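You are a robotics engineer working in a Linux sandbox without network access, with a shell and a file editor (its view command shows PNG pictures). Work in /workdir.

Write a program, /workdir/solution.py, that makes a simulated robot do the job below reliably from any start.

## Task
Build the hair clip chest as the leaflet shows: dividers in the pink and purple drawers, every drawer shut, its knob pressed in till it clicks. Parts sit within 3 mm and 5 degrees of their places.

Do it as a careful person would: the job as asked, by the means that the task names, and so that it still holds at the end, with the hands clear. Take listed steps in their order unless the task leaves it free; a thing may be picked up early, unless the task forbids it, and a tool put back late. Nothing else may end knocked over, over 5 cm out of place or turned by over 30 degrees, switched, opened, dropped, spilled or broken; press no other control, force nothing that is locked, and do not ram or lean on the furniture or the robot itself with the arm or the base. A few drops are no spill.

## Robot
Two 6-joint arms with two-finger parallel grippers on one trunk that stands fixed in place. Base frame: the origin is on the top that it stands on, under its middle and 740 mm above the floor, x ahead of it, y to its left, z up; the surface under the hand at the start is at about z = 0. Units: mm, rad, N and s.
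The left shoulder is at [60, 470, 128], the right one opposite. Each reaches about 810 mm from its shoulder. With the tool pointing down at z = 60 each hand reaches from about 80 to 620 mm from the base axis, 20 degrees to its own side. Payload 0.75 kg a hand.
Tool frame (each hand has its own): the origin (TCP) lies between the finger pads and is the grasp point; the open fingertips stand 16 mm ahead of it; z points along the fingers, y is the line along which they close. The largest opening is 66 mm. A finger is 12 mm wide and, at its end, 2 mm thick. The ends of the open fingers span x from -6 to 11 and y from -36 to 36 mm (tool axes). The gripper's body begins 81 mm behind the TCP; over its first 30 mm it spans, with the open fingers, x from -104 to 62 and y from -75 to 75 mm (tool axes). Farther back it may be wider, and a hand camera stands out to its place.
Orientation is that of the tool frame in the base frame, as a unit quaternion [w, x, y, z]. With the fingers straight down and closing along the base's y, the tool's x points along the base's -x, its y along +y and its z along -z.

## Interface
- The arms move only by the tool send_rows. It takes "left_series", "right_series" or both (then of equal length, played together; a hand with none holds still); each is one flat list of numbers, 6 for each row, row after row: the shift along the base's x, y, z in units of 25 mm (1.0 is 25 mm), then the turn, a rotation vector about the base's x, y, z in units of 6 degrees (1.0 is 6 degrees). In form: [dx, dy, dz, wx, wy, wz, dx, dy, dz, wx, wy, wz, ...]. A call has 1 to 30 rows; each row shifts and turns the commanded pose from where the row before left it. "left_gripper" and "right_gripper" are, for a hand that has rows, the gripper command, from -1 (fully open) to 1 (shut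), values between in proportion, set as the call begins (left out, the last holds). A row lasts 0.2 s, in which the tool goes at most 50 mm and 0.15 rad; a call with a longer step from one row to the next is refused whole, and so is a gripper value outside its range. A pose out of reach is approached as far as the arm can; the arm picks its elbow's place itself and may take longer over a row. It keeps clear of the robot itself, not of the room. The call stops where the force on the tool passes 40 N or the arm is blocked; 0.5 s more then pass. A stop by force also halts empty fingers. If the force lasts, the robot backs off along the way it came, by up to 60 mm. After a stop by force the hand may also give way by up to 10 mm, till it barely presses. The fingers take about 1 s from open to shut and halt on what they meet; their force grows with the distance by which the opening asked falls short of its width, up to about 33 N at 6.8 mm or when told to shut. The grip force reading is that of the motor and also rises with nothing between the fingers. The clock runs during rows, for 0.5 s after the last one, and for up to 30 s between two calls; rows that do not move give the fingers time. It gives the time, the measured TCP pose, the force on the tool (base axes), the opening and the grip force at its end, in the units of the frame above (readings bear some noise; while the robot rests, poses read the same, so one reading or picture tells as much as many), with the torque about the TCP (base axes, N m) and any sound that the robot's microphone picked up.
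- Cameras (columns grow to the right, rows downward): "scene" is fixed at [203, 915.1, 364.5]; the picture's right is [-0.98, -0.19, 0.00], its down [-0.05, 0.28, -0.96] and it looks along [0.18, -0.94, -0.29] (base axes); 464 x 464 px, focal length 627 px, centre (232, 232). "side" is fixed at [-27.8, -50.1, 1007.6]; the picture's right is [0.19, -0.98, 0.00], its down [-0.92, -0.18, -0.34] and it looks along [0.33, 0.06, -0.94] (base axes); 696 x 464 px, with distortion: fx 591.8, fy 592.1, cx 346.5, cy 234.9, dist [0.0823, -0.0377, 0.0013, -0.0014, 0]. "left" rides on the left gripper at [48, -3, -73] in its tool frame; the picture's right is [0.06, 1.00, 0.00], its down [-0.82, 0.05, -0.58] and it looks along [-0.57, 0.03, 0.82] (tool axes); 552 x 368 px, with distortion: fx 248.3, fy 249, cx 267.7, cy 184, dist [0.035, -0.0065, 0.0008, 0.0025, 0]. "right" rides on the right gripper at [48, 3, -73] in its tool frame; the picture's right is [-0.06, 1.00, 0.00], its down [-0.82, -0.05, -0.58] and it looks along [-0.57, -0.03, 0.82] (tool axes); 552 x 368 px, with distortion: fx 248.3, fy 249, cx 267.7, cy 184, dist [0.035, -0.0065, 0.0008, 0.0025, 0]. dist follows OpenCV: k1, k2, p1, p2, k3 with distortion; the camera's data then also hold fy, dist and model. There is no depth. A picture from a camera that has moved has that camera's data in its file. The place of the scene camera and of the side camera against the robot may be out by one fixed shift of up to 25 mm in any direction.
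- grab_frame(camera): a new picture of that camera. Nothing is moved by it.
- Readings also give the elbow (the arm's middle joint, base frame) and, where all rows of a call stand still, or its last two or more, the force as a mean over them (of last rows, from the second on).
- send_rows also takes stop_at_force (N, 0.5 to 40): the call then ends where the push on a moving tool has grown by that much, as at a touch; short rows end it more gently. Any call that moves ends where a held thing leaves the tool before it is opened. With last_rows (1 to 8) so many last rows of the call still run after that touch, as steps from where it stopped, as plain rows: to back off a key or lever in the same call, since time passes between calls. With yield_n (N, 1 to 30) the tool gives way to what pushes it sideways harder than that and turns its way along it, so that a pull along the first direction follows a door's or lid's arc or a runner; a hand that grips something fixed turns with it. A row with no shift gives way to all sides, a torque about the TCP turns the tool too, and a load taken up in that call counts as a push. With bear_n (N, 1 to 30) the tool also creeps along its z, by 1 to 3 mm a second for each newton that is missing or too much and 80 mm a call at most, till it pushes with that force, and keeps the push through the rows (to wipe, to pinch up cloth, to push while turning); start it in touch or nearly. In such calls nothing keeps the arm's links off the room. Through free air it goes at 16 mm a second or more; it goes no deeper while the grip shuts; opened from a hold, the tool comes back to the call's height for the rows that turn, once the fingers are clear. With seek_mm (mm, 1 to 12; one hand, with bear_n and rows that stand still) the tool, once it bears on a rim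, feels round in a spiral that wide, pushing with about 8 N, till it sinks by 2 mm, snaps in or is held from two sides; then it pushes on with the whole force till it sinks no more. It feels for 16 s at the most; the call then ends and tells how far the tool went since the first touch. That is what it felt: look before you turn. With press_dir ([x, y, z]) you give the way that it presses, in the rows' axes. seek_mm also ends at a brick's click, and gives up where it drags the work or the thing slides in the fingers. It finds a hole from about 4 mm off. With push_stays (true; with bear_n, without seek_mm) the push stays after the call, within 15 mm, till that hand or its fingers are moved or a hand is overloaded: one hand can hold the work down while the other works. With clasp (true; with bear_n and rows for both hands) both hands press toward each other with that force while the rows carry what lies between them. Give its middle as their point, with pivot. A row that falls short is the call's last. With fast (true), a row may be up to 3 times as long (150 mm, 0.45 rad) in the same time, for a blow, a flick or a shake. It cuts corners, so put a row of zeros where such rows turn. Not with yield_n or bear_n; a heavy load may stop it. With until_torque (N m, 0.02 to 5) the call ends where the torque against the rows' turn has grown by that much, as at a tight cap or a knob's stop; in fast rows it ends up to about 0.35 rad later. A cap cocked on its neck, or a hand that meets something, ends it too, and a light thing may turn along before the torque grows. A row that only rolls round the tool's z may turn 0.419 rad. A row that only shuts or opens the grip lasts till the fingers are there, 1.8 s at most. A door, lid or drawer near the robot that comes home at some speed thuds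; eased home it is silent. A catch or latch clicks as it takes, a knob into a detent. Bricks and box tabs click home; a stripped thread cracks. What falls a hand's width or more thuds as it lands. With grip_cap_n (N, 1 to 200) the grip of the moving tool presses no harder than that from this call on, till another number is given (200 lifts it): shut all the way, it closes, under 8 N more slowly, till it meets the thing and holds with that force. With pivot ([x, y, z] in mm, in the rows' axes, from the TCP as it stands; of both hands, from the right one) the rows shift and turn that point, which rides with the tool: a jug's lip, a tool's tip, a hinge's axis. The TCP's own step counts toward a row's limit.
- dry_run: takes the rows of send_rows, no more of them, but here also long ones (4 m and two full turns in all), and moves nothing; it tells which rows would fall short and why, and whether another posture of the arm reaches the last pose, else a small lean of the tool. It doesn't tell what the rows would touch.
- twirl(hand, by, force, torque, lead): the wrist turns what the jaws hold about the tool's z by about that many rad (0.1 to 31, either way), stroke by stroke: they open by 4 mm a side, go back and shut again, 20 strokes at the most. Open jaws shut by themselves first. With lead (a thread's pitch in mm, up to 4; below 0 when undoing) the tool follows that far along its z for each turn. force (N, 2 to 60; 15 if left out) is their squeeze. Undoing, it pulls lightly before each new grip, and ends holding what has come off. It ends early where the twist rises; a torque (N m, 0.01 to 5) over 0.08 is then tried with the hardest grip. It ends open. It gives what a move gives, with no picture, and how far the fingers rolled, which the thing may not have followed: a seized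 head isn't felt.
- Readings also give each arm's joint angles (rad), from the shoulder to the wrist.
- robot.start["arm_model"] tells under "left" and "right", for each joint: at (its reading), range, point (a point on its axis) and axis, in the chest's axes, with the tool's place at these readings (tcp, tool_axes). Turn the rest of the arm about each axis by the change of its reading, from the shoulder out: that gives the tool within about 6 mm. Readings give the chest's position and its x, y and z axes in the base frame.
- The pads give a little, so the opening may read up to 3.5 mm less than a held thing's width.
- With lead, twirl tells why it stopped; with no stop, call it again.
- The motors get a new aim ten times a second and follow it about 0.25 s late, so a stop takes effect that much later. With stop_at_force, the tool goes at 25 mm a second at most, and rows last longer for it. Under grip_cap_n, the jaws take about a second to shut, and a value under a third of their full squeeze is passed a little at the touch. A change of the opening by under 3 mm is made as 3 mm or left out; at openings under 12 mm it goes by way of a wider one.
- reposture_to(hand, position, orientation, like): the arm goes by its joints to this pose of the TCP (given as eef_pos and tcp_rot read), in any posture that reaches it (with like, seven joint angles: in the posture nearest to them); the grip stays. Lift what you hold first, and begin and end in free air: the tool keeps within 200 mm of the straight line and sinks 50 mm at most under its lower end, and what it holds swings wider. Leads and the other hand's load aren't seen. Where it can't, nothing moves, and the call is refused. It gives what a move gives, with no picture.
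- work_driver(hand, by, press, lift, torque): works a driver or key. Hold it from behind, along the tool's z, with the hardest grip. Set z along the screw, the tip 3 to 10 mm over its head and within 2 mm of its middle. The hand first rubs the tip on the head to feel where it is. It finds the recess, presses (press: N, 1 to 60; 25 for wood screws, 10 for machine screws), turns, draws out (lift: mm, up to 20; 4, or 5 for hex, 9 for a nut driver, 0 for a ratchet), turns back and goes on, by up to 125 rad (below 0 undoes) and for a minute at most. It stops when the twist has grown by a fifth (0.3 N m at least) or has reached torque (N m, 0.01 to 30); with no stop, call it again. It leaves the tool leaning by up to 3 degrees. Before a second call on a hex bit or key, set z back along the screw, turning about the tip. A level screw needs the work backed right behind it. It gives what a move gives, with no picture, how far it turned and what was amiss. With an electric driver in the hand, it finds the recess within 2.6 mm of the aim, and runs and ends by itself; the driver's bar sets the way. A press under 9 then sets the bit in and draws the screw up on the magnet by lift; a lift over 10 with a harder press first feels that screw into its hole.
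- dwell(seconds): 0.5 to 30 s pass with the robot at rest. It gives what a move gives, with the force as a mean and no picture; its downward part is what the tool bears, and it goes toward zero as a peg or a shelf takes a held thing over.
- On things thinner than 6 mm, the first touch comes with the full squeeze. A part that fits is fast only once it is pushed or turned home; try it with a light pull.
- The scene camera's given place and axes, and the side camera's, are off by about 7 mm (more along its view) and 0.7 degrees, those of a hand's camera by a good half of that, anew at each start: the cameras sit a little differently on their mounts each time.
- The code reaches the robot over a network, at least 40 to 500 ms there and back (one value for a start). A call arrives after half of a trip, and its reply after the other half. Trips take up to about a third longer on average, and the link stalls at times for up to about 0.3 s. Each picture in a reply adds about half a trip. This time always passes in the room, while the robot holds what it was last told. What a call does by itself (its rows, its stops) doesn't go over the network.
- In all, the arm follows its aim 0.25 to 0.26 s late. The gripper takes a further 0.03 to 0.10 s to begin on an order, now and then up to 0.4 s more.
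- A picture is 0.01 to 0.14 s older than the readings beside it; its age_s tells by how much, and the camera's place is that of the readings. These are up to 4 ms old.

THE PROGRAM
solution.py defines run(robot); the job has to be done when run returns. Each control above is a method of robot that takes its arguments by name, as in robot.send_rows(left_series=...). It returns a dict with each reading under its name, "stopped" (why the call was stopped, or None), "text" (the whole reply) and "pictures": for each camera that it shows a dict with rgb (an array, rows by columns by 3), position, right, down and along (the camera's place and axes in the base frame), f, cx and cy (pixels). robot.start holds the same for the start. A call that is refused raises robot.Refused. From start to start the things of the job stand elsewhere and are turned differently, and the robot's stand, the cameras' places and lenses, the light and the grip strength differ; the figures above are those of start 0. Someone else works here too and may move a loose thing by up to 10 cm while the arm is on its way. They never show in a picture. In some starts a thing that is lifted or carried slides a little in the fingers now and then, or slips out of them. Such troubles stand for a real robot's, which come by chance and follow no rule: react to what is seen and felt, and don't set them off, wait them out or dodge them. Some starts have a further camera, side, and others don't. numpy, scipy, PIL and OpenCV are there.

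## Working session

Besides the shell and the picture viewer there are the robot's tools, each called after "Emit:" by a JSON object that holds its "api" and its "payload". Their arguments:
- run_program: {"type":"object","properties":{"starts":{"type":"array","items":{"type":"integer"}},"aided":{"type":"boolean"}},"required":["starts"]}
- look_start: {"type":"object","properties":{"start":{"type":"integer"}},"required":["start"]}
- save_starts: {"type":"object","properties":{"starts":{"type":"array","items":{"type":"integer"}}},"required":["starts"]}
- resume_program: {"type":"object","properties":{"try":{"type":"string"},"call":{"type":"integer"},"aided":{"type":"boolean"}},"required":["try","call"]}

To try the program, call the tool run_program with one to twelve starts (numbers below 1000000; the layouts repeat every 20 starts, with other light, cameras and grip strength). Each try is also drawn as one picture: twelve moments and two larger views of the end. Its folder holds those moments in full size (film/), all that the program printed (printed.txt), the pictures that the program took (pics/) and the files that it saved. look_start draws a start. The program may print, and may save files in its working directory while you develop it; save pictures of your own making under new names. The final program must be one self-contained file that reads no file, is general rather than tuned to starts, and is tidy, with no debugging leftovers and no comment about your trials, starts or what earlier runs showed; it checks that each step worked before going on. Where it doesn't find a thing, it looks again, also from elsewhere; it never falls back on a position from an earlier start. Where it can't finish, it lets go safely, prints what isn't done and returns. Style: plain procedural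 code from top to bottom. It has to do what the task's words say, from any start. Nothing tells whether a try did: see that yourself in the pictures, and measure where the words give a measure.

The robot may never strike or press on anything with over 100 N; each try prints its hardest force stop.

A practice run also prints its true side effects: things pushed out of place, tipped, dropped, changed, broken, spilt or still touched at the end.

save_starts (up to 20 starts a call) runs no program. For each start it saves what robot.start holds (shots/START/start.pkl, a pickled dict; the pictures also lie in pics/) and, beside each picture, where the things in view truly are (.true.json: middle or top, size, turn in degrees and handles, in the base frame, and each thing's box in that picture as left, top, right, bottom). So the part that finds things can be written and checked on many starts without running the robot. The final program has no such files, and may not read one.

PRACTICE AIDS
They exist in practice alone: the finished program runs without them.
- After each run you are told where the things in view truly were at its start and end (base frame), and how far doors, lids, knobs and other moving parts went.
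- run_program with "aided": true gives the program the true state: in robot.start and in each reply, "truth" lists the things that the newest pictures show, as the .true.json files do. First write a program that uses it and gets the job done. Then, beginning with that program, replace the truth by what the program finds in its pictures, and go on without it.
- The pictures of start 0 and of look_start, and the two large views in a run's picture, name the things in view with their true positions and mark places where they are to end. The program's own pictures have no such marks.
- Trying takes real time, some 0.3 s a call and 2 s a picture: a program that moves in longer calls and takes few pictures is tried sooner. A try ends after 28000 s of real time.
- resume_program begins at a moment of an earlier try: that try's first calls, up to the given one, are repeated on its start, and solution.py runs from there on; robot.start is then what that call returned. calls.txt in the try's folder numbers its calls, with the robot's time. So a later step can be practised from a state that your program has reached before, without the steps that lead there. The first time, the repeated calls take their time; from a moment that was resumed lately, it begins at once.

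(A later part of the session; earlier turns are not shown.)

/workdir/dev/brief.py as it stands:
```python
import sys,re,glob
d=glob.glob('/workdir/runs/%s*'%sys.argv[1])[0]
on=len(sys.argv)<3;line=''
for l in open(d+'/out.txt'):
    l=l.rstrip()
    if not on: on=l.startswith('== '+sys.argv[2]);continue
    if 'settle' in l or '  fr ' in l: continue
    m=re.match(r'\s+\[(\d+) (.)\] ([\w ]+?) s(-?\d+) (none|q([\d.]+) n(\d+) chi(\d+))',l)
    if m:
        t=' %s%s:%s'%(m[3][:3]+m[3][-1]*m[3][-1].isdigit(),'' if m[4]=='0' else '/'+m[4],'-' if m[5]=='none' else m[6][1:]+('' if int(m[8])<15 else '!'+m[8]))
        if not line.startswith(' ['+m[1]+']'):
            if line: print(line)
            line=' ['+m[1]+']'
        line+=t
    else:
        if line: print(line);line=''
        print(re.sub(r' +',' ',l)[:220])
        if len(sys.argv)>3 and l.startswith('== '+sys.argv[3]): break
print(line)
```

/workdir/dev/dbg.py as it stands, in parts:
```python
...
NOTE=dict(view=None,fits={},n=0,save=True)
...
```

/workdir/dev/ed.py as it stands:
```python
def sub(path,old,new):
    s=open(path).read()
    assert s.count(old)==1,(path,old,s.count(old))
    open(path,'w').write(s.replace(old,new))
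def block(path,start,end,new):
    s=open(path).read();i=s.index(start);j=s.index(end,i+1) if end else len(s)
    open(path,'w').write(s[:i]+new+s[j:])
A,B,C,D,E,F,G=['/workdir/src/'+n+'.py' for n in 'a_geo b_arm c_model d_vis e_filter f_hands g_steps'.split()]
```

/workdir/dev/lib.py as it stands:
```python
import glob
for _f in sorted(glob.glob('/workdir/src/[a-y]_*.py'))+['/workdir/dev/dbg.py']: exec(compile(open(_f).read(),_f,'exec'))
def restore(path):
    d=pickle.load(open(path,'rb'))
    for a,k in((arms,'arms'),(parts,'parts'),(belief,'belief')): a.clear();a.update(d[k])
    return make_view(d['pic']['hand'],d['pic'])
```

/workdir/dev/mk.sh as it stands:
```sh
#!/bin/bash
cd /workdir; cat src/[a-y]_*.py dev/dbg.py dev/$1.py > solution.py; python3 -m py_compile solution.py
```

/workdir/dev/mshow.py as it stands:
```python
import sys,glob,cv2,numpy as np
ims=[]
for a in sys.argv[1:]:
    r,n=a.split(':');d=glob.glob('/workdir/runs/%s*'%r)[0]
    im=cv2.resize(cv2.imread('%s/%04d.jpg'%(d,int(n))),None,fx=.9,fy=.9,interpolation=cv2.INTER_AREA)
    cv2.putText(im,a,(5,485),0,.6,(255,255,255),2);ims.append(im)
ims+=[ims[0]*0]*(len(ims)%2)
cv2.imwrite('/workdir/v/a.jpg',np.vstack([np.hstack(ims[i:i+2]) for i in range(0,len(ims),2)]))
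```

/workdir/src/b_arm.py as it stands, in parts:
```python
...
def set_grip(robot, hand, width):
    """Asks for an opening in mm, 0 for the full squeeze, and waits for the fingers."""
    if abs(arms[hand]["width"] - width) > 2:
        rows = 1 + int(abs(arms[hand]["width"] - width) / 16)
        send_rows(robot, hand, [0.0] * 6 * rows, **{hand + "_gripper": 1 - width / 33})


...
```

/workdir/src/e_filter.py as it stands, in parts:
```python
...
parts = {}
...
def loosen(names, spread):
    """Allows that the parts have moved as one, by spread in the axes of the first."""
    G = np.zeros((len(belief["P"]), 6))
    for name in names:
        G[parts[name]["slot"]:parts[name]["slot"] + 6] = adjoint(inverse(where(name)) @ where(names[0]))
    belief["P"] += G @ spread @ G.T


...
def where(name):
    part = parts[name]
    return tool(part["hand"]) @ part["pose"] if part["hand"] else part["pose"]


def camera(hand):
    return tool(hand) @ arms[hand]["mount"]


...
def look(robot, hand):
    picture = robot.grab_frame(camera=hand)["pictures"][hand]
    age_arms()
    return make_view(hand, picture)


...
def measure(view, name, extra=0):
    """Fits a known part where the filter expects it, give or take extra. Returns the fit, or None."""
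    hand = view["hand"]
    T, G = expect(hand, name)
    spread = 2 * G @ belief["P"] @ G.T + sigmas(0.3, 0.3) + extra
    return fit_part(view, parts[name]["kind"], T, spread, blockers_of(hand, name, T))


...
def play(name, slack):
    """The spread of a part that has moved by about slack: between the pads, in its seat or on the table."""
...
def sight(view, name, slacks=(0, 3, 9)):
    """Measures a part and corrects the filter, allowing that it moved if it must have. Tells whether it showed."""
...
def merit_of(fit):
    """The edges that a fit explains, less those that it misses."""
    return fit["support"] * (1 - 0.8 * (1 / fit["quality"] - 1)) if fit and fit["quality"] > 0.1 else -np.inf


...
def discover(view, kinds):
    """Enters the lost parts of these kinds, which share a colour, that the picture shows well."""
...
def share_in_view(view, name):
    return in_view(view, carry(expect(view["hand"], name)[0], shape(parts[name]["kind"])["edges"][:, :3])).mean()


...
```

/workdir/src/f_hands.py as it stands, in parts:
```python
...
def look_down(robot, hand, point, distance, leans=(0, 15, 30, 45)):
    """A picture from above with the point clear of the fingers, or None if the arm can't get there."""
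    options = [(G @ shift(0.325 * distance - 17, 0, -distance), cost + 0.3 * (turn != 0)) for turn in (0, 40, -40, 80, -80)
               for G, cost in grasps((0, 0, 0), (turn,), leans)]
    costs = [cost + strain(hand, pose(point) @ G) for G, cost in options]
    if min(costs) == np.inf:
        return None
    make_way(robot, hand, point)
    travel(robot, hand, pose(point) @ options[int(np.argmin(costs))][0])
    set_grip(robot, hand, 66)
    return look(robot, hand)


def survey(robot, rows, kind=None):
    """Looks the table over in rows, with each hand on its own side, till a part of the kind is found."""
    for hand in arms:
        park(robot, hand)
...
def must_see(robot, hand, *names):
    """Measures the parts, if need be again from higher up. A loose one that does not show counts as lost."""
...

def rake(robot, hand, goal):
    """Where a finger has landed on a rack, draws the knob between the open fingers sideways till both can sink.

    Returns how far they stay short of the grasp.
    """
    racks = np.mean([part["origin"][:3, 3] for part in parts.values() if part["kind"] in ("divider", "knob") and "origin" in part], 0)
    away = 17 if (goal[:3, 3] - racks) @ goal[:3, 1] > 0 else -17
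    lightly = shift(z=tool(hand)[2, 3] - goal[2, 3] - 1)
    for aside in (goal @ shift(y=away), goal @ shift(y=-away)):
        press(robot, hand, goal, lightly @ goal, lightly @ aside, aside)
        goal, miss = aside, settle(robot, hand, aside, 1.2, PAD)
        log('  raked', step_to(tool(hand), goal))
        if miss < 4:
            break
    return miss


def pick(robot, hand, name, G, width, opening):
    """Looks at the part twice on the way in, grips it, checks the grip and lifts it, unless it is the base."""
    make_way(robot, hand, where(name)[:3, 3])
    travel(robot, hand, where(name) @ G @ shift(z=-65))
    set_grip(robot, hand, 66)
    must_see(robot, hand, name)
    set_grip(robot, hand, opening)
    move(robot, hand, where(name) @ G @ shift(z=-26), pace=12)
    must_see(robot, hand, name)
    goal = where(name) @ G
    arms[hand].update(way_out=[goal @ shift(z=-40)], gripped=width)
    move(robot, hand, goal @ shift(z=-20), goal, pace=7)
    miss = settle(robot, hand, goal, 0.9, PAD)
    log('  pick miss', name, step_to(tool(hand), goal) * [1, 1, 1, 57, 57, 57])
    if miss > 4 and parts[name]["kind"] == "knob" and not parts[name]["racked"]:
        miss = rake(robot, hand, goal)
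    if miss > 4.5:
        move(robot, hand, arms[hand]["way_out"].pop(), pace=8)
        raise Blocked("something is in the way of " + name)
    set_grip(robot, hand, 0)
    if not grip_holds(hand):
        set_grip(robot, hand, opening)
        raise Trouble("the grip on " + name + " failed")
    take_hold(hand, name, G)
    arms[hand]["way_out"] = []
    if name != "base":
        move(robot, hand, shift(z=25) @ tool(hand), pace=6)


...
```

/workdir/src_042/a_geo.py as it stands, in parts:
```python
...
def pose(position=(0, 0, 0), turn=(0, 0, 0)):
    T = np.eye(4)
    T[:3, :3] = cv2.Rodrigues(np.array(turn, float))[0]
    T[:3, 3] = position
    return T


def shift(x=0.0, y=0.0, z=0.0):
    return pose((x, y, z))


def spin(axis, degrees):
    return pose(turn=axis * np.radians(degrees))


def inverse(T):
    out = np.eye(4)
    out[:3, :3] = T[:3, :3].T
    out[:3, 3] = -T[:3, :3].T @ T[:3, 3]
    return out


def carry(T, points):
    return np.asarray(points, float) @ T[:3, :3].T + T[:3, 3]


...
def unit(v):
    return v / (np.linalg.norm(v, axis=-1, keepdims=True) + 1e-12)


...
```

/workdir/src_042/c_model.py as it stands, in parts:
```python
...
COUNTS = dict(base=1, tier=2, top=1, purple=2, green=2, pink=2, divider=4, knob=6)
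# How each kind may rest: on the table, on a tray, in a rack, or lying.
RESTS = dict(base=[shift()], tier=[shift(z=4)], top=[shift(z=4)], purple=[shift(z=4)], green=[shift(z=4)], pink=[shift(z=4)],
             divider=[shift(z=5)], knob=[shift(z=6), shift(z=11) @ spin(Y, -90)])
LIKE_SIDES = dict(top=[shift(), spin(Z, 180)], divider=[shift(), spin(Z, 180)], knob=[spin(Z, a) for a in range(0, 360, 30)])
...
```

```bash
cd /workdir; python3 dev/mshow.py 044_start95:729 044_start95:739 044_start95:749 044_start95:762 044_start95:772 044_start95:785; grep -v "^    \[" runs/044_start95/out.txt | sed -n '1,45p' | sed 's/  */ /g' | cut -c1-200
```

```text
 fr d left 0.67 -0.18 2.03 -0.06 1.31 0.74 0.0 0.0 0.0 0.0 0.0 0.0 -4.03 0.33 -1.86 8.25 -2.91 -2.43 4.3 2.25 -0.65 -5.48 4.38 -0.02
 fr d left 0.62 0.58 1.41 -0.05 1.83 0.09 0.0 0.0 -0.0 0.0 0.0 0.0 -1.23 13.44 -10.13 9.84 6.78 0.76 4.3 2.25 -0.65 -5.48 4.38 -0.02
 fr d left 0.62 0.56 1.57 -0.05 1.7 0.1 -1.0 -1.0 1.0 1.0 -1.0 1.0 -0.89 -1.57 6.35 7.31 -2.86 1.28 4.3 2.25 -0.65 -5.48 4.38 -0.02
 fr d left 0.62 0.55 1.66 -0.05 1.61 0.09 0.0 -1.0 1.0 1.0 -1.0 -0.0 0.62 20.28 7.05 2.09 -4.09 5.33 3.77 1.31 3.16 -1.09 2.67 0.75
 settle [-1.41 -0.58 8.57]
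 fr d left 0.62 0.55 1.66 -0.05 1.61 0.09 1.0 1.0 1.0 1.0 -1.0 1.0 0.18 20.2 6.73 2.2 -3.99 5.85 3.77 7.31 7.39 0.17 0.21 0.75
 settle [-1.45 -0.47 8.45]
 pick miss knob 6 [-1.72 -0.43 8.52 0.1 1.3 -0.34]
 settle [-4.08 2.92 6.32]
 fr d left 0.58 0.55 1.66 -0.08 1.61 0.06 -1.0 1.0 1.0 -1.0 -1.0 1.0 -4.99 19.58 -0.12 -6.27 -9.46 12.33 3.77 7.31 7.39 0.17 0.21 0.75
 settle [-3.92 2.93 6.22]
 raked [-4.04 2.94 6.25 -0. 0.01 -0.02]
 settle [-4.75 -4.14 5.83]
 fr d left 0.66 0.55 1.66 -0.03 1.61 0.13 1.0 1.0 1.0 1.0 -1.0 1.0 5.27 15.78 2.79 11.4 -17.55 10.39 3.77 7.31 7.39 0.17 0.21 0.75
 settle [-4.63 -4.11 5.92]
 raked [-4.64 -4. 5.93 0.01 0. -0.01]
 fr d left 0.62 0.56 1.52 -0.05 1.75 0.1 -1.0 1.0 -1.0 -1.0 1.0 -1.0 -2.01 -6.89 -7.04 5.18 5.05 2.08 3.77 7.31 7.39 0.17 0.21 0.75
 fr d left 0.62 0.28 1.74 -0.06 1.49 0.1 0.0 0.0 -0.0 0.0 0.0 0.0 -1.03 -16.64 6.01 -5.04 -1.67 -0.03 2.56 3.17 3.16 3.28 3.24 1.99
 fr d left 0.62 0.28 1.71 -0.05 1.53 0.1 0.0 -1.0 -1.0 -0.0 1.0 1.0 -0.26 -2.8 -2.25 -3.74 0.34 -0.7 2.56 3.17 3.16 3.28 3.24 1.99
TROUBLE knob 6 is not where it was
 fr d left 0.62 0.26 1.68 -0.05 1.58 0.1 0.0 -1.0 -1.0 -0.0 1.0 1.0 -0.31 -5.34 2.0 -3.01 -0.61 2.08 2.56 1.5 1.81 3.28 3.45 1.57
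 fr d left 0.76 -0.34 1.84 -0.06 1.66 0.82 0.0 -0.0 0.0 0.0 -0.0 0.0 -3.88 -1.96 -2.17 -3.11 -0.69 -1.44 2.56 -1.7 3.02 3.28 3.08 2.82
 fr d left 0.7 -0.21 2.06 -0.06 1.31 0.76 -0.0 0.0 0.0 -0.0 0.0 -0.0 -3.48 5.98 3.54 -1.43 -6.76 -6.96 2.56 -1.7 3.02 3.28 3.08 2.82
 fr d left 0.5 0.53 1.51 0.09 1.77 0.31 -0.0 0.0 -0.0 0.0 0.0 0.0 -4.21 18.03 -8.79 -2.3 2.42 -8.79 2.56 -1.7 3.02 3.28 3.08 2.82
 fr d left 0.52 0.52 1.65 0.1 1.64 0.3 1.0 1.0 1.0 1.0 -1.0 -1.0 -3.97 2.98 -3.4 -2.29 -0.73 -2.49 2.56 -1.7 3.02 3.28 3.08 2.82
 fr d left 0.53 0.52 1.73 0.09 1.56 0.27 1.0 0.0 1.0 1.0 -1.0 -1.0 5.67 25.33 10.79 -3.13 -6.79 8.46 0.18 0.08 0.97 1.9 2.65 1.33
 settle [-1.21 0.47 11.43]
 fr d left 0.53 0.52 1.73 0.09 1.56 0.27 1.0 1.0 1.0 -1.0 -1.0 1.0 5.64 26.72 7.1 -3.27 -5.17 4.45 3.58 0.08 6.97 0.02 -1.43 6.4
 settle [-1.77 0.3 10.77]
 pick miss knob 6 [-2.09 0.17 10.86 -0.69 1.54 -0.29]
 settle [-3.58 1.36 1.6 ]
 fr d left 0.5 0.51 1.75 0.07 1.56 0.24 -1.0 1.0 -1.0 -1.0 -1.0 1.0 -4.17 8.3 -2.19 -1.85 -9.09 3.52 3.58 0.08 6.97 0.02 -1.43 6.4
 settle [-3.49 1.31 1.68]
 raked [-3.45 1.35 1.67 0. -0. -0.01]
 settle [-6.07 -0.98 5.05]
 fr d left 0.57 0.53 1.71 0.11 1.57 0.3 1.0 1.0 -0.0 1.0 -1.0 1.0 0.26 16.1 0.0 1.67 -21.67 2.65 3.58 0.08 6.97 0.02 -1.43 6.4
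 settle [-6.06 -0.91 5.06]
 raked [-6. -0.87 5.05 0. -0.01 -0.01]
 fr d left 0.52 0.53 1.59 0.08 1.69 0.28 -1.0 1.0 -1.0 -1.0 1.0 -1.0 -3.09 -3.85 -1.08 3.48 -0.63 -2.12 3.58 0.08 6.97 0.02 -1.43 6.4
 fr d left 0.56 0.25 1.79 0.03 1.45 0.32 -0.0 -0.0 0.0 0.0 0.0 0.0 1.4 -10.44 2.57 -0.27 0.37 0.12 1.73 -2.23 6.33 2.11 -1.81 5.13
 fr d left 0.56 0.24 1.77 0.03 1.5 0.33 0.0 -1.0 -1.0 -1.0 1.0 1.0 -0.73 2.22 -2.83 -0.4 2.18 -5.96 1.73 -2.23 6.33 2.11 -1.81 5.13
TROUBLE knob 6 is not where it was
 fr d left 0.56 0.22 1.75 0.03 1.54 0.34 0.0 -1.0 -1.0 -1.0 1.0 1.0 -2.69 -0.14 -1.79 0.27 -0.48 1.02 1.73 -0.9 4.63 1.87 -0.49 1.55
 fr d left 0.8 -0.35 1.86 -0.06 1.66 0.87 -0.0 -0.0 0.0 0.0 0.0 0.0 0.71 -8.69 0.31 -2.1 0.98 -0.43 1.73 -0.98 3.55 2.04 -0.78 2.16
 fr d left 0.76 -0.19 2.04 -0.06 1.31 0.82 0.0 0.0 -0.0 0.0 -0.0 0.0 -1.63 6.99 1.25 -1.94 -0.68 -0.21 1.73 -0.98 3.55 2.04 -0.78 2.16
```

View /workdir/v/a.jpg

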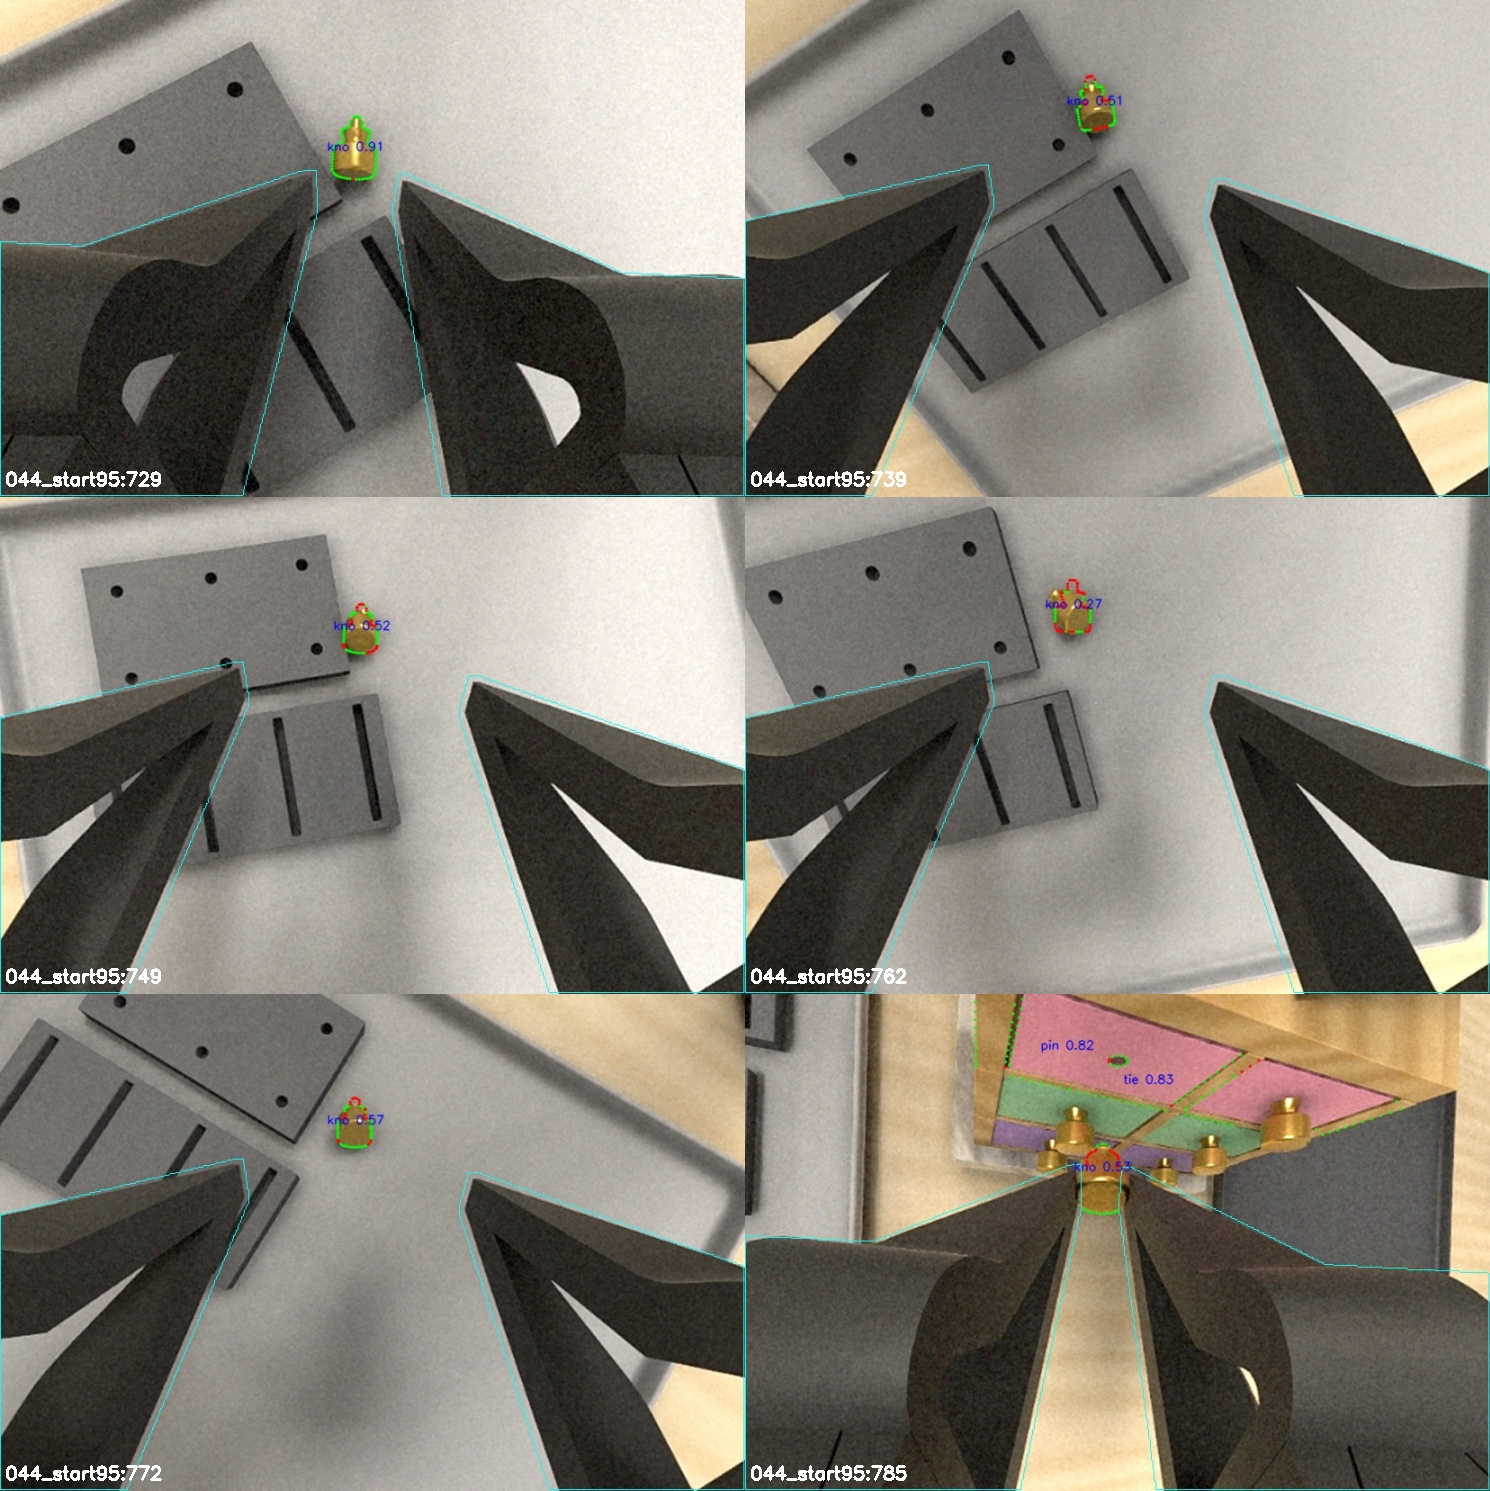

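```bash
cd /workdir; python3 - <<'E'
exec(open('dev/ed.py').read())
sub(C,"knob=[shift(z=6), shift(z=11) @ spin(Y, -90)])","knob=[shift(z=6), shift(z=11) @ spin(Y, -90), shift(z=6) @ spin(Y, -67)])")
sub(C,"# How each kind may rest: on the table, on a tray, in a rack, or lying.","# How each kind may rest: on the table, on a tray, in a rack, or lying level or tipped.")
sub(F,'''    if miss > 4 and parts[name]["kind"] == "knob" and not parts[name]["racked"]:''','''    if miss > 4 and parts[name]["kind"] == "knob" and goal[2, 2] < -0.9:''')
E
cat > dev/k21.py <<'E'
exec(open('dev/lib.py').read())
import re
NOTE['save']=False
log=lambda *a:None
cases=[('044_start95',n) for n in (724,745,747,768,770,816,818,837,839)]
for d in ('041_start61','041_start69','041_start75','042_start81','042_start89','043_start95','037_start49'):
    ns=sorted({int(m[1]) for m in (re.match(r'\s+\[(\d+) l\] knob \d s-1',l) for l in open('runs/%s/out.txt'%d)) if m and int(m[1])>100})
    cases+=[(d,n) for n in ns[-7:]]
R=list(RESTS['knob'])
for d,n in cases:
    out=[]
    for rest in R[1:]+[None]:
        v=restore('runs/%s/%04d.pkl'%(d,n))
        name=[k for k,p in parts.items() if p['kind']=='knob' and not p['built'] and not p['lost']]
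        if not name: break
        before={k:where(k) for k in name}
        seen=[k for k in name if share_in_view(v,k)>.7 and before[k][2,2]<.9]
        if not seen: break
        for k in seen: parts[k]['lost']=True
        RESTS['knob']=R if rest is None else [rest]
        F=[]
        note=lambda view,nm,s,fit:F.append('q%.2f m%.1f t%.0f'%(fit['quality'],merit_of(fit),np.degrees(np.arcsin(parts[nm]['pose'][2,2]))))
        discover(v,['knob']);out.append(F)
    if out: print(d,n,out,flush=True)
E
timeout 560 python3 dev/k21.py
```

```text
044_start95 724 [['q0.90 m9.4 t0'], ['q0.81 m7.6 t23'], ['q0.90 m9.4 t0']]
044_start95 745 [['q0.79 m5.0 t0'], ['q0.74 m4.3 t23'], ['q0.79 m5.0 t0']]
044_start95 747 [['q0.79 m7.3 t0'], ['q0.86 m8.9 t23'], ['q0.86 m8.9 t23']]
044_start95 768 [['q0.73 m4.1 t0'], ['q0.71 m3.8 t23'], ['q0.73 m4.1 t0']]
044_start95 770 [['q0.81 m7.6 t0'], ['q0.83 m8.0 t23'], ['q0.83 m8.0 t23']]
044_start95 816 [['q0.86 m6.4 t0'], ['q0.68 m3.7 t23'], ['q0.86 m6.4 t0']]
044_start95 818 [['q0.86 m8.7 t0'], ['q0.80 m7.4 t23'], ['q0.86 m8.7 t0']]
044_start95 837 [['q0.85 m5.9 t0'], ['q0.87 m5.8 t23'], ['q0.85 m5.9 t0']]
044_start95 839 [['q0.81 m8.0 t0'], ['q0.86 m8.2 t23'], ['q0.86 m8.2 t23']]
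041_start61 620 [['q0.88 m8.4 t0'], ['q0.72 m5.4 t23', 'q0.70 m5.0 t23'], ['q0.92 m8.8 t90', 'q0.88 m8.4 t0']]
041_start61 656 [['q0.87 m7.7 t0'], ['q0.73 m5.6 t23', 'q0.68 m4.1 t23'], ['q0.93 m9.0 t90', 'q0.87 m7.7 t0']]
041_start61 697 [['q0.85 m8.8 t0'], ['q0.67 m4.5 t23'], ['q0.85 m8.8 t0']]
041_start61 746 [['q0.72 m4.1 t0'], ['q0.81 m5.0 t23'], ['q0.81 m5.0 t23']]
041_start61 748 [['q0.85 m8.7 t0'], ['q0.85 m8.0 t23'], ['q0.85 m8.7 t0']]
041_start61 802 [['q0.76 m4.5 t0'], ['q0.83 m5.2 t23'], ['q0.83 m5.2 t23']]
041_start61 804 [['q0.85 m8.7 t0'], ['q0.85 m8.2 t23'], ['q0.85 m8.7 t0']]
041_start69 515 [['q0.91 m9.1 t0'], ['q0.72 m5.3 t23', 'q0.65 m4.3 t23'], ['q0.95 m9.1 t90', 'q0.91 m9.1 t0']]
041_start69 551 [['q0.88 m9.9 t0', 'q0.87 m8.5 t0'], ['q0.71 m5.3 t23', 'q0.64 m4.7 t23', 'q0.63 m4.1 t23'], ['q0.88 m9.9 t0', 'q0.92 m8.8 t90', 'q0.87 m8.5 t0']]
041_start69 587 [['q0.88 m8.7 t0', 'q0.82 m8.5 t0'], ['q0.74 m5.7 t23', 'q0.62 m4.1 t23', 'q0.64 m4.0 t23'], ['q0.92 m9.0 t90', 'q0.88 m8.7 t0', 'q0.82 m8.5 t0']]
041_start69 620 [['q0.82 m7.2 t0', 'q0.71 m6.1 t0'], ['q0.73 m5.5 t23', 'q0.70 m4.9 t23'], ['q0.92 m8.8 t90', 'q0.82 m7.2 t0', 'q0.71 m6.1 t0']]
041_start69 652 [['q0.80 m8.9 t0', 'q0.75 m6.4 t0'], [], ['q0.80 m8.9 t0', 'q0.75 m6.4 t0']]
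041_start69 691 [['q0.75 m6.7 t0'], [], ['q0.75 m6.7 t0']]
041_start75 588 [['q0.86 m9.1 t0'], ['q0.90 m9.5 t23', 'q0.72 m5.4 t23'], ['q0.90 m9.5 t23', 'q0.91 m8.6 t90']]
041_start75 625 [['q0.86 m7.5 t0'], ['q0.72 m5.4 t23', 'q0.72 m5.1 t23'], ['q0.94 m9.1 t90', 'q0.86 m7.5 t0']]
041_start75 659 [['q0.85 m8.5 t0'], ['q0.80 m7.4 t23'], ['q0.85 m8.5 t0']]
041_start75 675 [['q0.89 m9.8 t0'], ['q0.78 m7.5 t23'], ['q0.89 m9.8 t0']]
041_start75 690 [['q0.87 m9.1 t0'], ['q0.77 m7.4 t23'], ['q0.87 m9.1 t0']]
041_start75 703 [['q0.89 m9.7 t0'], ['q0.84 m8.9 t23'], ['q0.89 m9.7 t0']]
041_start75 716 [['q0.89 m9.7 t0'], ['q0.83 m8.6 t23'], ['q0.89 m9.7 t0']]
042_start81 537 [['q0.86 m8.1 t0'], ['q0.74 m5.6 t23', 'q0.70 m5.4 t23'], ['q0.86 m8.1 t0', 'q0.89 m8.0 t90']]
042_start81 572 [['q0.81 m6.4 t0'], ['q0.73 m5.4 t23', 'q0.74 m5.2 t23'], ['q0.93 m8.8 t90', 'q0.81 m6.4 t0']]
042_start81 606 [['q0.86 m7.7 t0'], ['q0.75 m5.8 t23', 'q0.74 m5.6 t23'], ['q0.86 m7.7 t0', 'q0.87 m7.7 t90']]
042_start81 644 [['q0.82 m6.5 t0'], ['q0.74 m5.6 t23'], ['q0.93 m8.6 t90', 'q0.82 m6.5 t0']]
042_start81 678 [['q0.86 m8.5 t0'], ['q0.71 m5.2 t23'], ['q0.86 m8.5 t0']]
042_start89 542 [['q0.93 m11.2 t0', 'q0.88 m8.7 t0'], ['q0.68 m5.9 t23', 'q0.73 m5.4 t23', 'q0.66 m4.6 t23'], ['q0.93 m11.2 t0', 'q0.88 m8.7 t0', 'q0.90 m8.4 t90']]
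042_start89 578 [['q0.89 m10.1 t0', 'q0.93 m9.7 t0'], ['q0.70 m5.8 t23', 'q0.73 m5.8 t23', 'q0.73 m5.5 t23'], ['q0.89 m10.1 t0', 'q0.93 m9.7 t0', 'q0.90 m8.4 t90']]
042_start89 613 [['q0.83 m7.4 t0', 'q0.74 m6.8 t0'], ['q0.72 m5.3 t23', 'q0.72 m5.2 t23'], ['q0.92 m8.7 t90', 'q0.83 m7.4 t0', 'q0.74 m6.8 t0']]
042_start89 646 [['q0.87 m9.9 t0', 'q0.78 m6.9 t0'], [], ['q0.87 m9.9 t0', 'q0.78 m6.9 t0']]
042_start89 681 [['q0.81 m7.6 t0'], ['q0.88 m8.3 t23'], ['q0.88 m8.3 t23']]
042_start89 732 [['q0.85 m8.5 t0'], ['q0.62 m3.5 t23'], ['q0.85 m8.5 t0']]
043_start95 748 [['q0.85 m9.4 t0'], ['q0.86 m9.5 t23'], ['q0.86 m9.5 t23']]
043_start95 773 [['q0.75 m4.4 t0'], ['q0.77 m4.5 t23'], ['q0.77 m4.5 t23']]
043_start95 775 [['q0.83 m8.3 t0'], ['q0.83 m8.3 t23'], ['q0.83 m8.3 t0']]
043_start95 800 [['q0.79 m5.0 t0'], ['q0.82 m5.3 t23'], ['q0.82 m5.3 t23']]
043_start95 802 [['q0.83 m8.3 t0'], ['q0.82 m7.8 t23'], ['q0.83 m8.3 t0']]
043_start95 827 [['q0.85 m5.9 t0'], ['q0.86 m5.8 t23'], ['q0.85 m5.9 t0']]
043_start95 829 [['q0.88 m9.4 t0'], ['q0.89 m9.3 t23'], ['q0.88 m9.4 t0']]
037_start49 1371 [[], [], []]
037_start49 1380 [[], [], []]
037_start49 1398 [[], [], []]
037_start49 1407 [[], [], []]
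```

```bash
cd /workdir; cat > dev/k22.py <<'E'
exec(open('dev/lib.py').read())
import re
NOTE['save']=False
log=lambda *a:None
for d in ('044_start95','041_start61','041_start69','041_start75','042_start81','042_start89','042_start95'):
    L=open('runs/%s/out.txt'%d).read().split('\n');last=[];c=0
    for l in L:
        m=re.match(r'\s+\[(\d+) l\] (knob \d) s0',l)
        if m: last.append((int(m[1]),m[2]))
        if 'pick miss knob' in l:
            out=[]
            for n,name in last[-2:]:
                v=restore('runs/%s/%04d.pkl'%(d,n));T=where(name)
                if T[2,2]>.9: break
                across=T[:3,:3].T@unit(np.cross(Z,T[:3,2]))
                w=np.r_[np.cross((0,0,14),across),across]*np.radians(15)
                loosen([name],np.outer(w,w))
                F=[]
                note=lambda view,nm,s,fit:F.append('%.2f'%fit['quality'] if fit else '-')
                ok=sight(v,name)
                out.append((n,ok,F,'tilt %.1f'%np.degrees(np.arcsin(where(name)[2,2])),'view %.0f'%np.degrees(np.arccos(unit(camera('left')[:3,3]-T[:3,3])@T[:3,2]))))
            if out and c<5: print(d,out,flush=True);c+=1
            if c>=5: break
E
timeout 560 python3 dev/k22.py
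```

```text
044_start95 [(726, True, ['0.89'], 'tilt 2.2', 'view 64'), (729, True, ['0.79'], 'tilt -13.9', 'view 66')]
044_start95 [(749, True, ['0.85'], 'tilt 28.4', 'view 65'), (752, True, ['0.84'], 'tilt 28.0', 'view 67')]
044_start95 [(772, True, ['0.92'], 'tilt 29.0', 'view 64'), (775, True, ['0.89'], 'tilt 30.3', 'view 67')]
044_start95 [(802, False, ['0.27', '0.38', '0.28'], 'tilt -0.3', 'view 69'), (805, False, ['0.09', '0.06', '0.07'], 'tilt -0.0', 'view 65')]
044_start95 [(841, True, ['0.95'], 'tilt 2.7', 'view 63'), (844, True, ['0.96'], 'tilt 1.5', 'view 66')]
041_start61 [(700, True, ['0.95'], 'tilt 3.4', 'view 63'), (703, True, ['0.83'], 'tilt 0.7', 'view 66')]
041_start61 [(750, True, ['0.94'], 'tilt 3.1', 'view 62'), (753, True, ['0.91'], 'tilt 0.7', 'view 66')]
041_start61 [(806, True, ['0.94'], 'tilt 2.2', 'view 63'), (809, True, ['0.94'], 'tilt 0.4', 'view 66')]
041_start69 [(655, True, ['0.87'], 'tilt 3.5', 'view 63'), (658, True, ['0.79'], 'tilt -14.0', 'view 66')]
041_start69 [(693, True, ['0.86'], 'tilt 3.2', 'view 64'), (696, True, ['0.79'], 'tilt -13.1', 'view 67')]
042_start81 [(681, True, ['0.95'], 'tilt 2.4', 'view 65'), (684, True, ['0.82'], 'tilt -11.3', 'view 69')]
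042_start89 [(649, True, ['0.93'], 'tilt 3.3', 'view 63'), (652, True, ['0.82'], 'tilt -15.4', 'view 66')]
042_start89 [(659, True, ['0.87'], 'tilt 3.4', 'view 80'), (662, True, ['0.87'], 'tilt -6.2', 'view 84')]
042_start89 [(683, True, ['0.94'], 'tilt 2.3', 'view 63'), (686, True, ['0.92'], 'tilt 1.0', 'view 67')]
042_start89 [(734, True, ['0.89'], 'tilt 2.4', 'view 63'), (737, True, ['0.77'], 'tilt 0.7', 'view 66')]
042_start95 [(726, True, ['0.90'], 'tilt 2.0', 'view 64'), (729, True, ['0.80'], 'tilt -12.1', 'view 66')]
042_start95 [(735, True, ['0.79'], 'tilt -1.0', 'view 80'), (738, True, ['0.91'], 'tilt -9.1', 'view 84')]
042_start95 [(748, True, ['0.91'], 'tilt 1.6', 'view 64'), (751, True, ['0.85'], 'tilt 0.2', 'view 67')]
042_start95 [(757, True, ['0.85'], 'tilt -1.9', 'view 80'), (760, True, ['0.91'], 'tilt -10.1', 'view 84')]
042_start95 [(770, True, ['0.91'], 'tilt 2.4', 'view 64'), (773, True, ['0.80'], 'tilt -12.3', 'view 67')]
```

```bash
cd /workdir; python3 - <<'E'
exec(open('dev/ed.py').read())
sub(C,"knob=[shift(z=6), shift(z=11) @ spin(Y, -90), shift(z=6) @ spin(Y, -67)])","knob=[shift(z=6), shift(z=11) @ spin(Y, -90)])")
sub(C,"# How each kind may rest: on the table, on a tray, in a rack, or lying level or tipped.","# How each kind may rest: on the table, on a tray, in a rack, or lying.")
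sub(F,'''def rake(robot, hand, goal):''','''def choose_rest(view, name):
    """A lying knob is level or tipped onto its collar. That looks alike from above, but not in this slanted view."""
    T = where(name)
    head = pose(carry(T, (0, 0, 14)))
    other = head @ spin(unit(np.cross(T[:3, 2], Z)), -25 if T[2, 2] > 0.2 else 25) @ inverse(head) @ T
    first = merit_of(measure(view, name, play(name, 1)))
    parts[name]["pose"] = other
    log('  rest', first, merit_of(measure(view, name, play(name, 1))))
    if merit_of(measure(view, name, play(name, 1))) < first + 1:
        parts[name]["pose"] = T


def rake(robot, hand, goal):''')
sub(F,'''    set_grip(robot, hand, 66)
    must_see(robot, hand, name)
    set_grip(robot, hand, opening)
''','''    set_grip(robot, hand, 66)
    lying = parts[name]["kind"] == "knob" and not parts[name]["racked"]
    if lying:
        choose_rest(look(robot, hand), name)
    must_see(robot, hand, name)
    set_grip(robot, hand, opening)
''')
sub(F,'''    if miss > 4 and parts[name]["kind"] == "knob" and goal[2, 2] < -0.9:''','''    if miss > 4 and lying and goal[2, 2] < -0.9:''')
E
cat > dev/k23.py <<'E'
exec(open('dev/lib.py').read())
import re
NOTE['save']=False
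for d in ('044_start95','041_start61','041_start69','041_start75','042_start81','042_start89','042_start95'):
    L=open('runs/%s/out.txt'%d).read().split('\n');last=[];c=0
    for l in L:
        m=re.match(r'\s+\[(\d+) l\] (knob \d) s0',l)
        if m: last.append((int(m[1]),m[2]))
        if 'pick miss knob' in l:
            n,name=last[-2]
            v=restore('runs/%s/%04d.pkl'%(d,n));T=where(name)
            if T[2,2]>.9: continue
            log=lambda *a:print(d,n,a[0],'%.1f %.1f'%a[1:],'view %.0f'%np.degrees(np.arccos(unit(camera('left')[:3,3]-T[:3,3])@T[:3,2])),end=' ')
            choose_rest(v,name);print('tilt %.0f'%np.degrees(np.arcsin(where(name)[2,2])),flush=True);c+=1
            if c>=5: break
E
timeout 560 python3 dev/k23.py; bash dev/mk.sh x3
```

```text
044_start95 726   rest 13.0 7.6 view 64 tilt -0
044_start95 749   rest 2.4 12.4 view 65 tilt 25
044_start95 772   rest 3.6 12.1 view 64 tilt 25
044_start95 802   rest -4.9 -inf view 69 tilt -37
044_start95 841   rest 14.6 8.2 view 63 tilt -0
041_start61 700   rest 14.7 7.5 view 63 tilt 0
041_start61 750   rest 14.4 7.7 view 62 tilt -0
041_start61 806   rest 14.2 7.7 view 63 tilt -0
041_start69 655   rest 12.2 6.1 view 63 tilt -0
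041_start69 693   rest 12.6 3.7 view 64 tilt 0
042_start81 681   rest 13.7 6.6 view 65 tilt 0
042_start89 649   rest 14.5 6.8 view 63 tilt -0
042_start89 659   rest 14.1 3.9 view 80 tilt 0
042_start89 683   rest 14.3 8.3 view 63 tilt -0
042_start89 734   rest 13.3 5.5 view 63 tilt 0
042_start95 726   rest 13.3 6.5 view 64 tilt -0
042_start95 735   rest 14.2 2.1 view 80 tilt 0
042_start95 748   rest 13.4 8.0 view 64 tilt -0
042_start95 757   rest 15.1 2.9 view 80 tilt 0
042_start95 770   rest 13.6 8.5 view 64 tilt -0
```

Emit:
{"api": "resume_program", "payload": {"try": "042_start95", "call": 720}}

```text
start 95: the program ran to its end; ended at 1610 s after 89 calls; force stops 0; side effects: none; picture: runs/045_start95/film.png
truly, at the start (base frame, mm): clip chest base middle [375.0, 14.0, 32.0], turned -23.0 degrees; chest tier middle [307.0, 385.0, 27.0], turned -90.0 degrees; chest tier middle [439.0, 385.0, 27.0], turned -90.0 degrees; chest top middle [454.0, 228.0, 22.0], turned -90.0 degrees; purple chest drawer middle [425.0, -235.0, 21.0], turned -91.0 degrees; white drawer divider middle [366.0, 283.0, 19.0], turned 0.0 degrees; purple chest drawer middle [307.0, -147.0, 21.0], turned -91.0 degrees; white drawer divider middle [366.0, 248.0, 19.0], turned 0.0 degrees; green chest drawer middle [304.0, -319.0, 21.0], turned -91.0 degrees; green chest drawer middle [427.0, -149.0, 21.0], turned -91.0 degrees; pink chest drawer middle [305.0, -233.0, 21.0], turned -91.0 degrees; white drawer divider middle [366.0, 213.0, 19.0], turned 0.0 degrees; pink chest drawer middle [424.0, -321.0, 21.0], turned -91.0 degrees; white drawer divider middle [366.0, 178.0, 19.0], turned 0.0 degrees; drawer knob middle [275.0, 270.0, 16.0], turned 90.0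 degrees; drawer knob middle [275.0, 230.0, 16.0], turned 90.0 degrees
truly, at the end (base frame, mm): clip chest base middle [351.0, 2.0, 32.0], turned -92.0 degrees; chest tier middle [351.0, 1.0, 80.0], turned -92.0 degrees; chest tier middle [351.0, 1.0, 119.0], turned -92.0 degrees; chest top middle [351.0, 1.0, 153.0], turned 89.0 degrees; purple chest drawer middle [347.0, -30.0, 39.0], turned -91.0 degrees; purple chest drawer middle [349.0, 33.0, 39.0], turned -92.0 degrees; green chest drawer middle [348.0, -30.0, 78.0], turned -91.0 degrees; green chest drawer middle [350.0, 33.0, 78.0], turned -91.0 degrees; pink chest drawer middle [349.0, 33.0, 117.0], turned -91.0 degrees; pink chest drawer middle [348.0, -30.0, 117.0], turned -91.0 degrees; drawer knob middle [296.0, -29.0, 117.0], turned 89.0 degrees; drawer knob middle [296.0, -29.0, 78.0], turned 89.0 degrees; drawer knob middle [295.0, -28.0, 39.0], turned -91.0 degrees; drawer knob middle [297.0, 34.0, 117.0], turned -91.0 degrees; drawer knob middle [298.0, 35.0, 78.0], turned -91.0 degrees; drawer knob middle [297.0, 35.0, 39.0], turned 88.0 degrees
```

```bash
cd /workdir; python3 dev/brief.py 045_start95 | cut -c1-200 | head -60
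```

```text
 [724] kno6/-1:.89
 rest 12.657779520026176 7.542820102235959
 [727] kno6:.90
 [730] kno6:.81
 pick miss knob 6 [-1.92 -0.57 8.58 0.04 1.27 -0.15]
 rest 13.96110327795626 6.83259771776538
 [737] kno6:.86!17
 [740] kno6:.75
 pick miss knob 6 [-0.37 0.3 7.48 -0.1 0.82 -0.15]
 raked [-1.36 0.14 -0.11 0. 0. 0. ]
 [759] kno6/-1:.79
 [761] kno6/-1:.84
 rest 14.786655276228057 8.176571868602393
 [764] kno6:.96
 [767] kno6:.95
 pick miss knob 6 [-0.5 0.83 0.26 -0.21 -0.23 0.09]
 [779] top:.95
 held [ 8.28 0.21 1.25 0.01 0.01 -0.02] [0.4, 3.9, 26.6]
 [787] tie2:.87 pin1:.84!23 pin1/3:.83!23
 moved pink 1 0.5
 [787] kno6:.78
 [789] tie2:.83 pin1:.87 pin1/3:.83 kno6:.74
 before [ 0.17 -0.24 2.1 ] [-0.1 -0.01 -0.07] [0. 0. 0.]
 wipe [-0.85 1.06 -0.38] (0, 0)
 wipe [-0.14 -0.61 -1.31] (-4, 0)
 sunk [-1.8 -0.69 -3.88]
 push 4 0.0
 push 8 0.1428357650209083
 push 12 0.6572962684048638
 push 16 1.0803832157375364
 TEXT 799 heard: snap
 pushed 20 True
 [803] tie2:.57!111 tie2/3:.78!376 tie2/9:.78!380
 moved tier 2 2
 [803] kno6:.56
 end [-30.47 -44.3 19.92] 0.7627155206299676
== 33 put_knob None at call 804 t=1593 cpu=7
== 34 clear_hands None at call 809 t=1610 cpu=7
```

```bash
cd /workdir; cat dev/dry.sh; bash dev/dry.sh "[0]" 2>&1 | tail -25; bash dev/mk.sh x3; rm -rf src_046; cp -r src src_046
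```

```text
cd /workdir; export OMP_NUM_THREADS=1 OPENBLAS_NUM_THREADS=1
(python3 dev/dry.py "range(10)" "$1" > v/d1.txt &  python3 dev/dry.py "range(10,20)" "$1" > v/d2.txt; wait); cat v/d1.txt v/d2.txt | cut -c1-230
  File "/workdir/dev/dry.py", line 63, in attempt
    STEP[0]='%s%s'%(step.__name__,list(a));return step(robot,*a)
                                                  ~~~~^^^^^^^^^^
  File "/workdir/src/g_steps.py", line 386, in put_knob
    name = insert_knob(robot, drawer, storey)
  File "/workdir/src/g_steps.py", line 350, in insert_knob
    name = fetch(robot, hand, "knob", hole(drawer, 0))
  File "/workdir/src/f_hands.py", line 310, in fetch
    pick(robot, hand, name, G, width, opening)
    ~~~~^^^^^^^^^^^^^^^^^^^^^^^^^^^^^^^^^^^^^^
  File "/workdir/src/f_hands.py", line 253, in pick
    choose_rest(look(robot, hand), name)
    ~~~~~~~~~~~^^^^^^^^^^^^^^^^^^^^^^^^^
  File "/workdir/src/f_hands.py", line 222, in choose_rest
    first = merit_of(measure(view, name, play(name, 1)))
                     ~~~~~~~^^^^^^^^^^^^^^^^^^^^^^^^^^^
  File "/workdir/src/e_filter.py", line 166, in measure
    return fit_part(view, parts[name]["kind"], T, spread, blockers_of(hand, name, T))
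  File "/workdir/src/d_vis.py", line 291, in fit_part
    return refine(view, kind, search(view, kind, guess, spread, blockers), guess, spread, blockers)
                              ~~~~~~^^^^^^^^^^^^^^^^^^^^^^^^^^^^^^^^^^^^^
  File "/workdir/src/d_vis.py", line 229, in search
    height, width = view["free"].shape
                    ~~~~^^^^^^^^
KeyError: 'free'
```

```bash
cd /workdir; cat dev/dry.py
```

```text
exec(open('/workdir/dev/lib.py').read())
import json,traceback,collections
log=lambda *a:None
TRUE=[];WORST={};STEP=['']
def load(n):
    s=pickle.load(open('/workdir/shots/%d/start.pkl'%n,'rb'));T={}
    for f in glob.glob('/workdir/shots/%d/pics/*.true.json'%n):
        for t in json.load(open(f))['things']:
            k=kind_of(t['name']) if 'tray' not in t['name'] and 'rack' not in t['name'] and 'leaflet' not in t['name'] else None
            if 'knob' in t['name'] and k: k='knob'
            if k: T[(k,tuple(t['centre']))]=t
    out=[]
    for (k,c),t in T.items():
        P=shift(c[0],c[1],t['foot_top_z'][0])@spin(Z,t['yaw'])
        if k=='knob' and t['foot_top_z'][1]-t['foot_top_z'][0]<17: P=shift(c[0],c[1],0)@spin(Z,t['yaw'])@shift(10,0,0)@RESTS['knob'][1]
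        out.append((k,P))
    ks=[P for k,P in out if k=='knob'];top=[P for k,P in out if k=='top'][0]
    out=[o for o in out if o[0]!='knob']+[('knob',shift(top[0,3]-179+dx,top[1,3]+2+dy,6)) for dx in(0,40) for dy in(-40,0,40)]
    return s,out
def worst(key,v):
    if v<WORST.get(key,(1e9,))[0]: WORST[key]=(round(float(v),2),STEP[0])
def drive(robot,hand,path,origin=None):
    arm=arms[hand];L=arm['limits'];other='left' if hand=='right' else 'right'
    ob=carry(tool(other),np.r_[BODY,[[0,0,0]]])
    for q in path:
        worst('limit',min((q-L[:,0]).min(),(L[:,1]-q).min()));worst('elbow',q[2])
        T,ax,pl=chain(hand,q);p=carry(T,BODY);low=p[p[:,2]<120]
        if len(low): worst('pole',np.linalg.norm(low[:,:2],axis=1).min())
        worst('wall',pl[2][1]+505)
        tt=chain(hand,q+joint_error(hand,q))[0];p=carry(tt,BODY)
        worst('hands',np.linalg.norm(p[:,None]-ob,axis=2).min());worst('table',p[:,2].min())
    arm['q']=path[-1];arm['command']=chain(hand,path[-1])[0]
settle=lambda robot,hand,goal,*a:move(robot,hand,goal) or 0
def bear(robot,hand,q,a,b):
    if hand=='left' and norm(b)>10: sounds.append('snap')
    return collections.defaultdict(int)
def set_grip(robot,hand,w): arms[hand]['width']=w
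wipe=lambda *a:None
pin_depth=lambda *a:3
gap_under=lambda *a:0
ajar=lambda *a:0
clicked=lambda:True
grip_holds=lambda *a:True
take_command=lambda *a:None
look=lambda robot,hand:dict(hand=hand)
sight=lambda *a:True
share_in_view=lambda v,n:0
def take_stock(v): discover(v,list(COUNTS))
def discover(v,kinds):
    for k,P in TRUE:
        if k not in kinds: continue
        used=[p for p in parts.values() if p['kind']==k and not p['lost'] and norm(p.get('origin',p['pose'])[:3,3]-P[:3,3])<5]
        free=[n for n in parts if parts[n]['kind']==k and parts[n]['lost']]
        if not used and free: put(free[0],P,sigmas(1,1));parts[free[0]]['racked']=False
_lose=lose
def lose(name):
    if name=='base':
        TRUE[:]=[(k,where('base') if k=='base' else P) for k,P in TRUE];parts['base'].pop('origin',None)
    _lose(name)
PLANS=[];_sb=slide_base
def slide_base(r,h,G,sh): PLANS.append((h[0],sh));_sb(r,h,G,sh)
def attempt(robot,step,*a):
    STEP[0]='%s%s'%(step.__name__,list(a));return step(robot,*a)
def dry(n,seed):
    s,TRUE[:]=load(n);WORST.clear();PLANS.clear()
    for st in(arms,parts,belief,shapes,strays): st.clear()
    set_up_arms(s);set_up_filter(s);rng=np.random.default_rng(seed)
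    for a in arms.values(): a['offset']=rng.normal(0,.025,6)
    rack=[P for k,P in TRUE if k=='knob']
    res='ok'
    try: build(None,list(range(9)));clear_hands(None)
    except Trouble as e: res='FAIL %s %s @%s'%(STEP[0],e,[f.name+':%d'%f.lineno for f in traceback.extract_tb(e.__traceback__)][-4:-1])
    b=where('base');print(n,seed,res,'(%d %d %d)'%(b[0,3],b[1,3],heading(b)),PLANS,{k:v for k,v in WORST.items() if v[0]<dict(limit=.05,elbow=.3,pole=66,wall=5,hands=30,table=12)[k]},flush=True)
if __name__=='__main__':
    for n in eval(sys.argv[1]):
        for seed in eval(sys.argv[2]): dry(n,seed*20+n)
```

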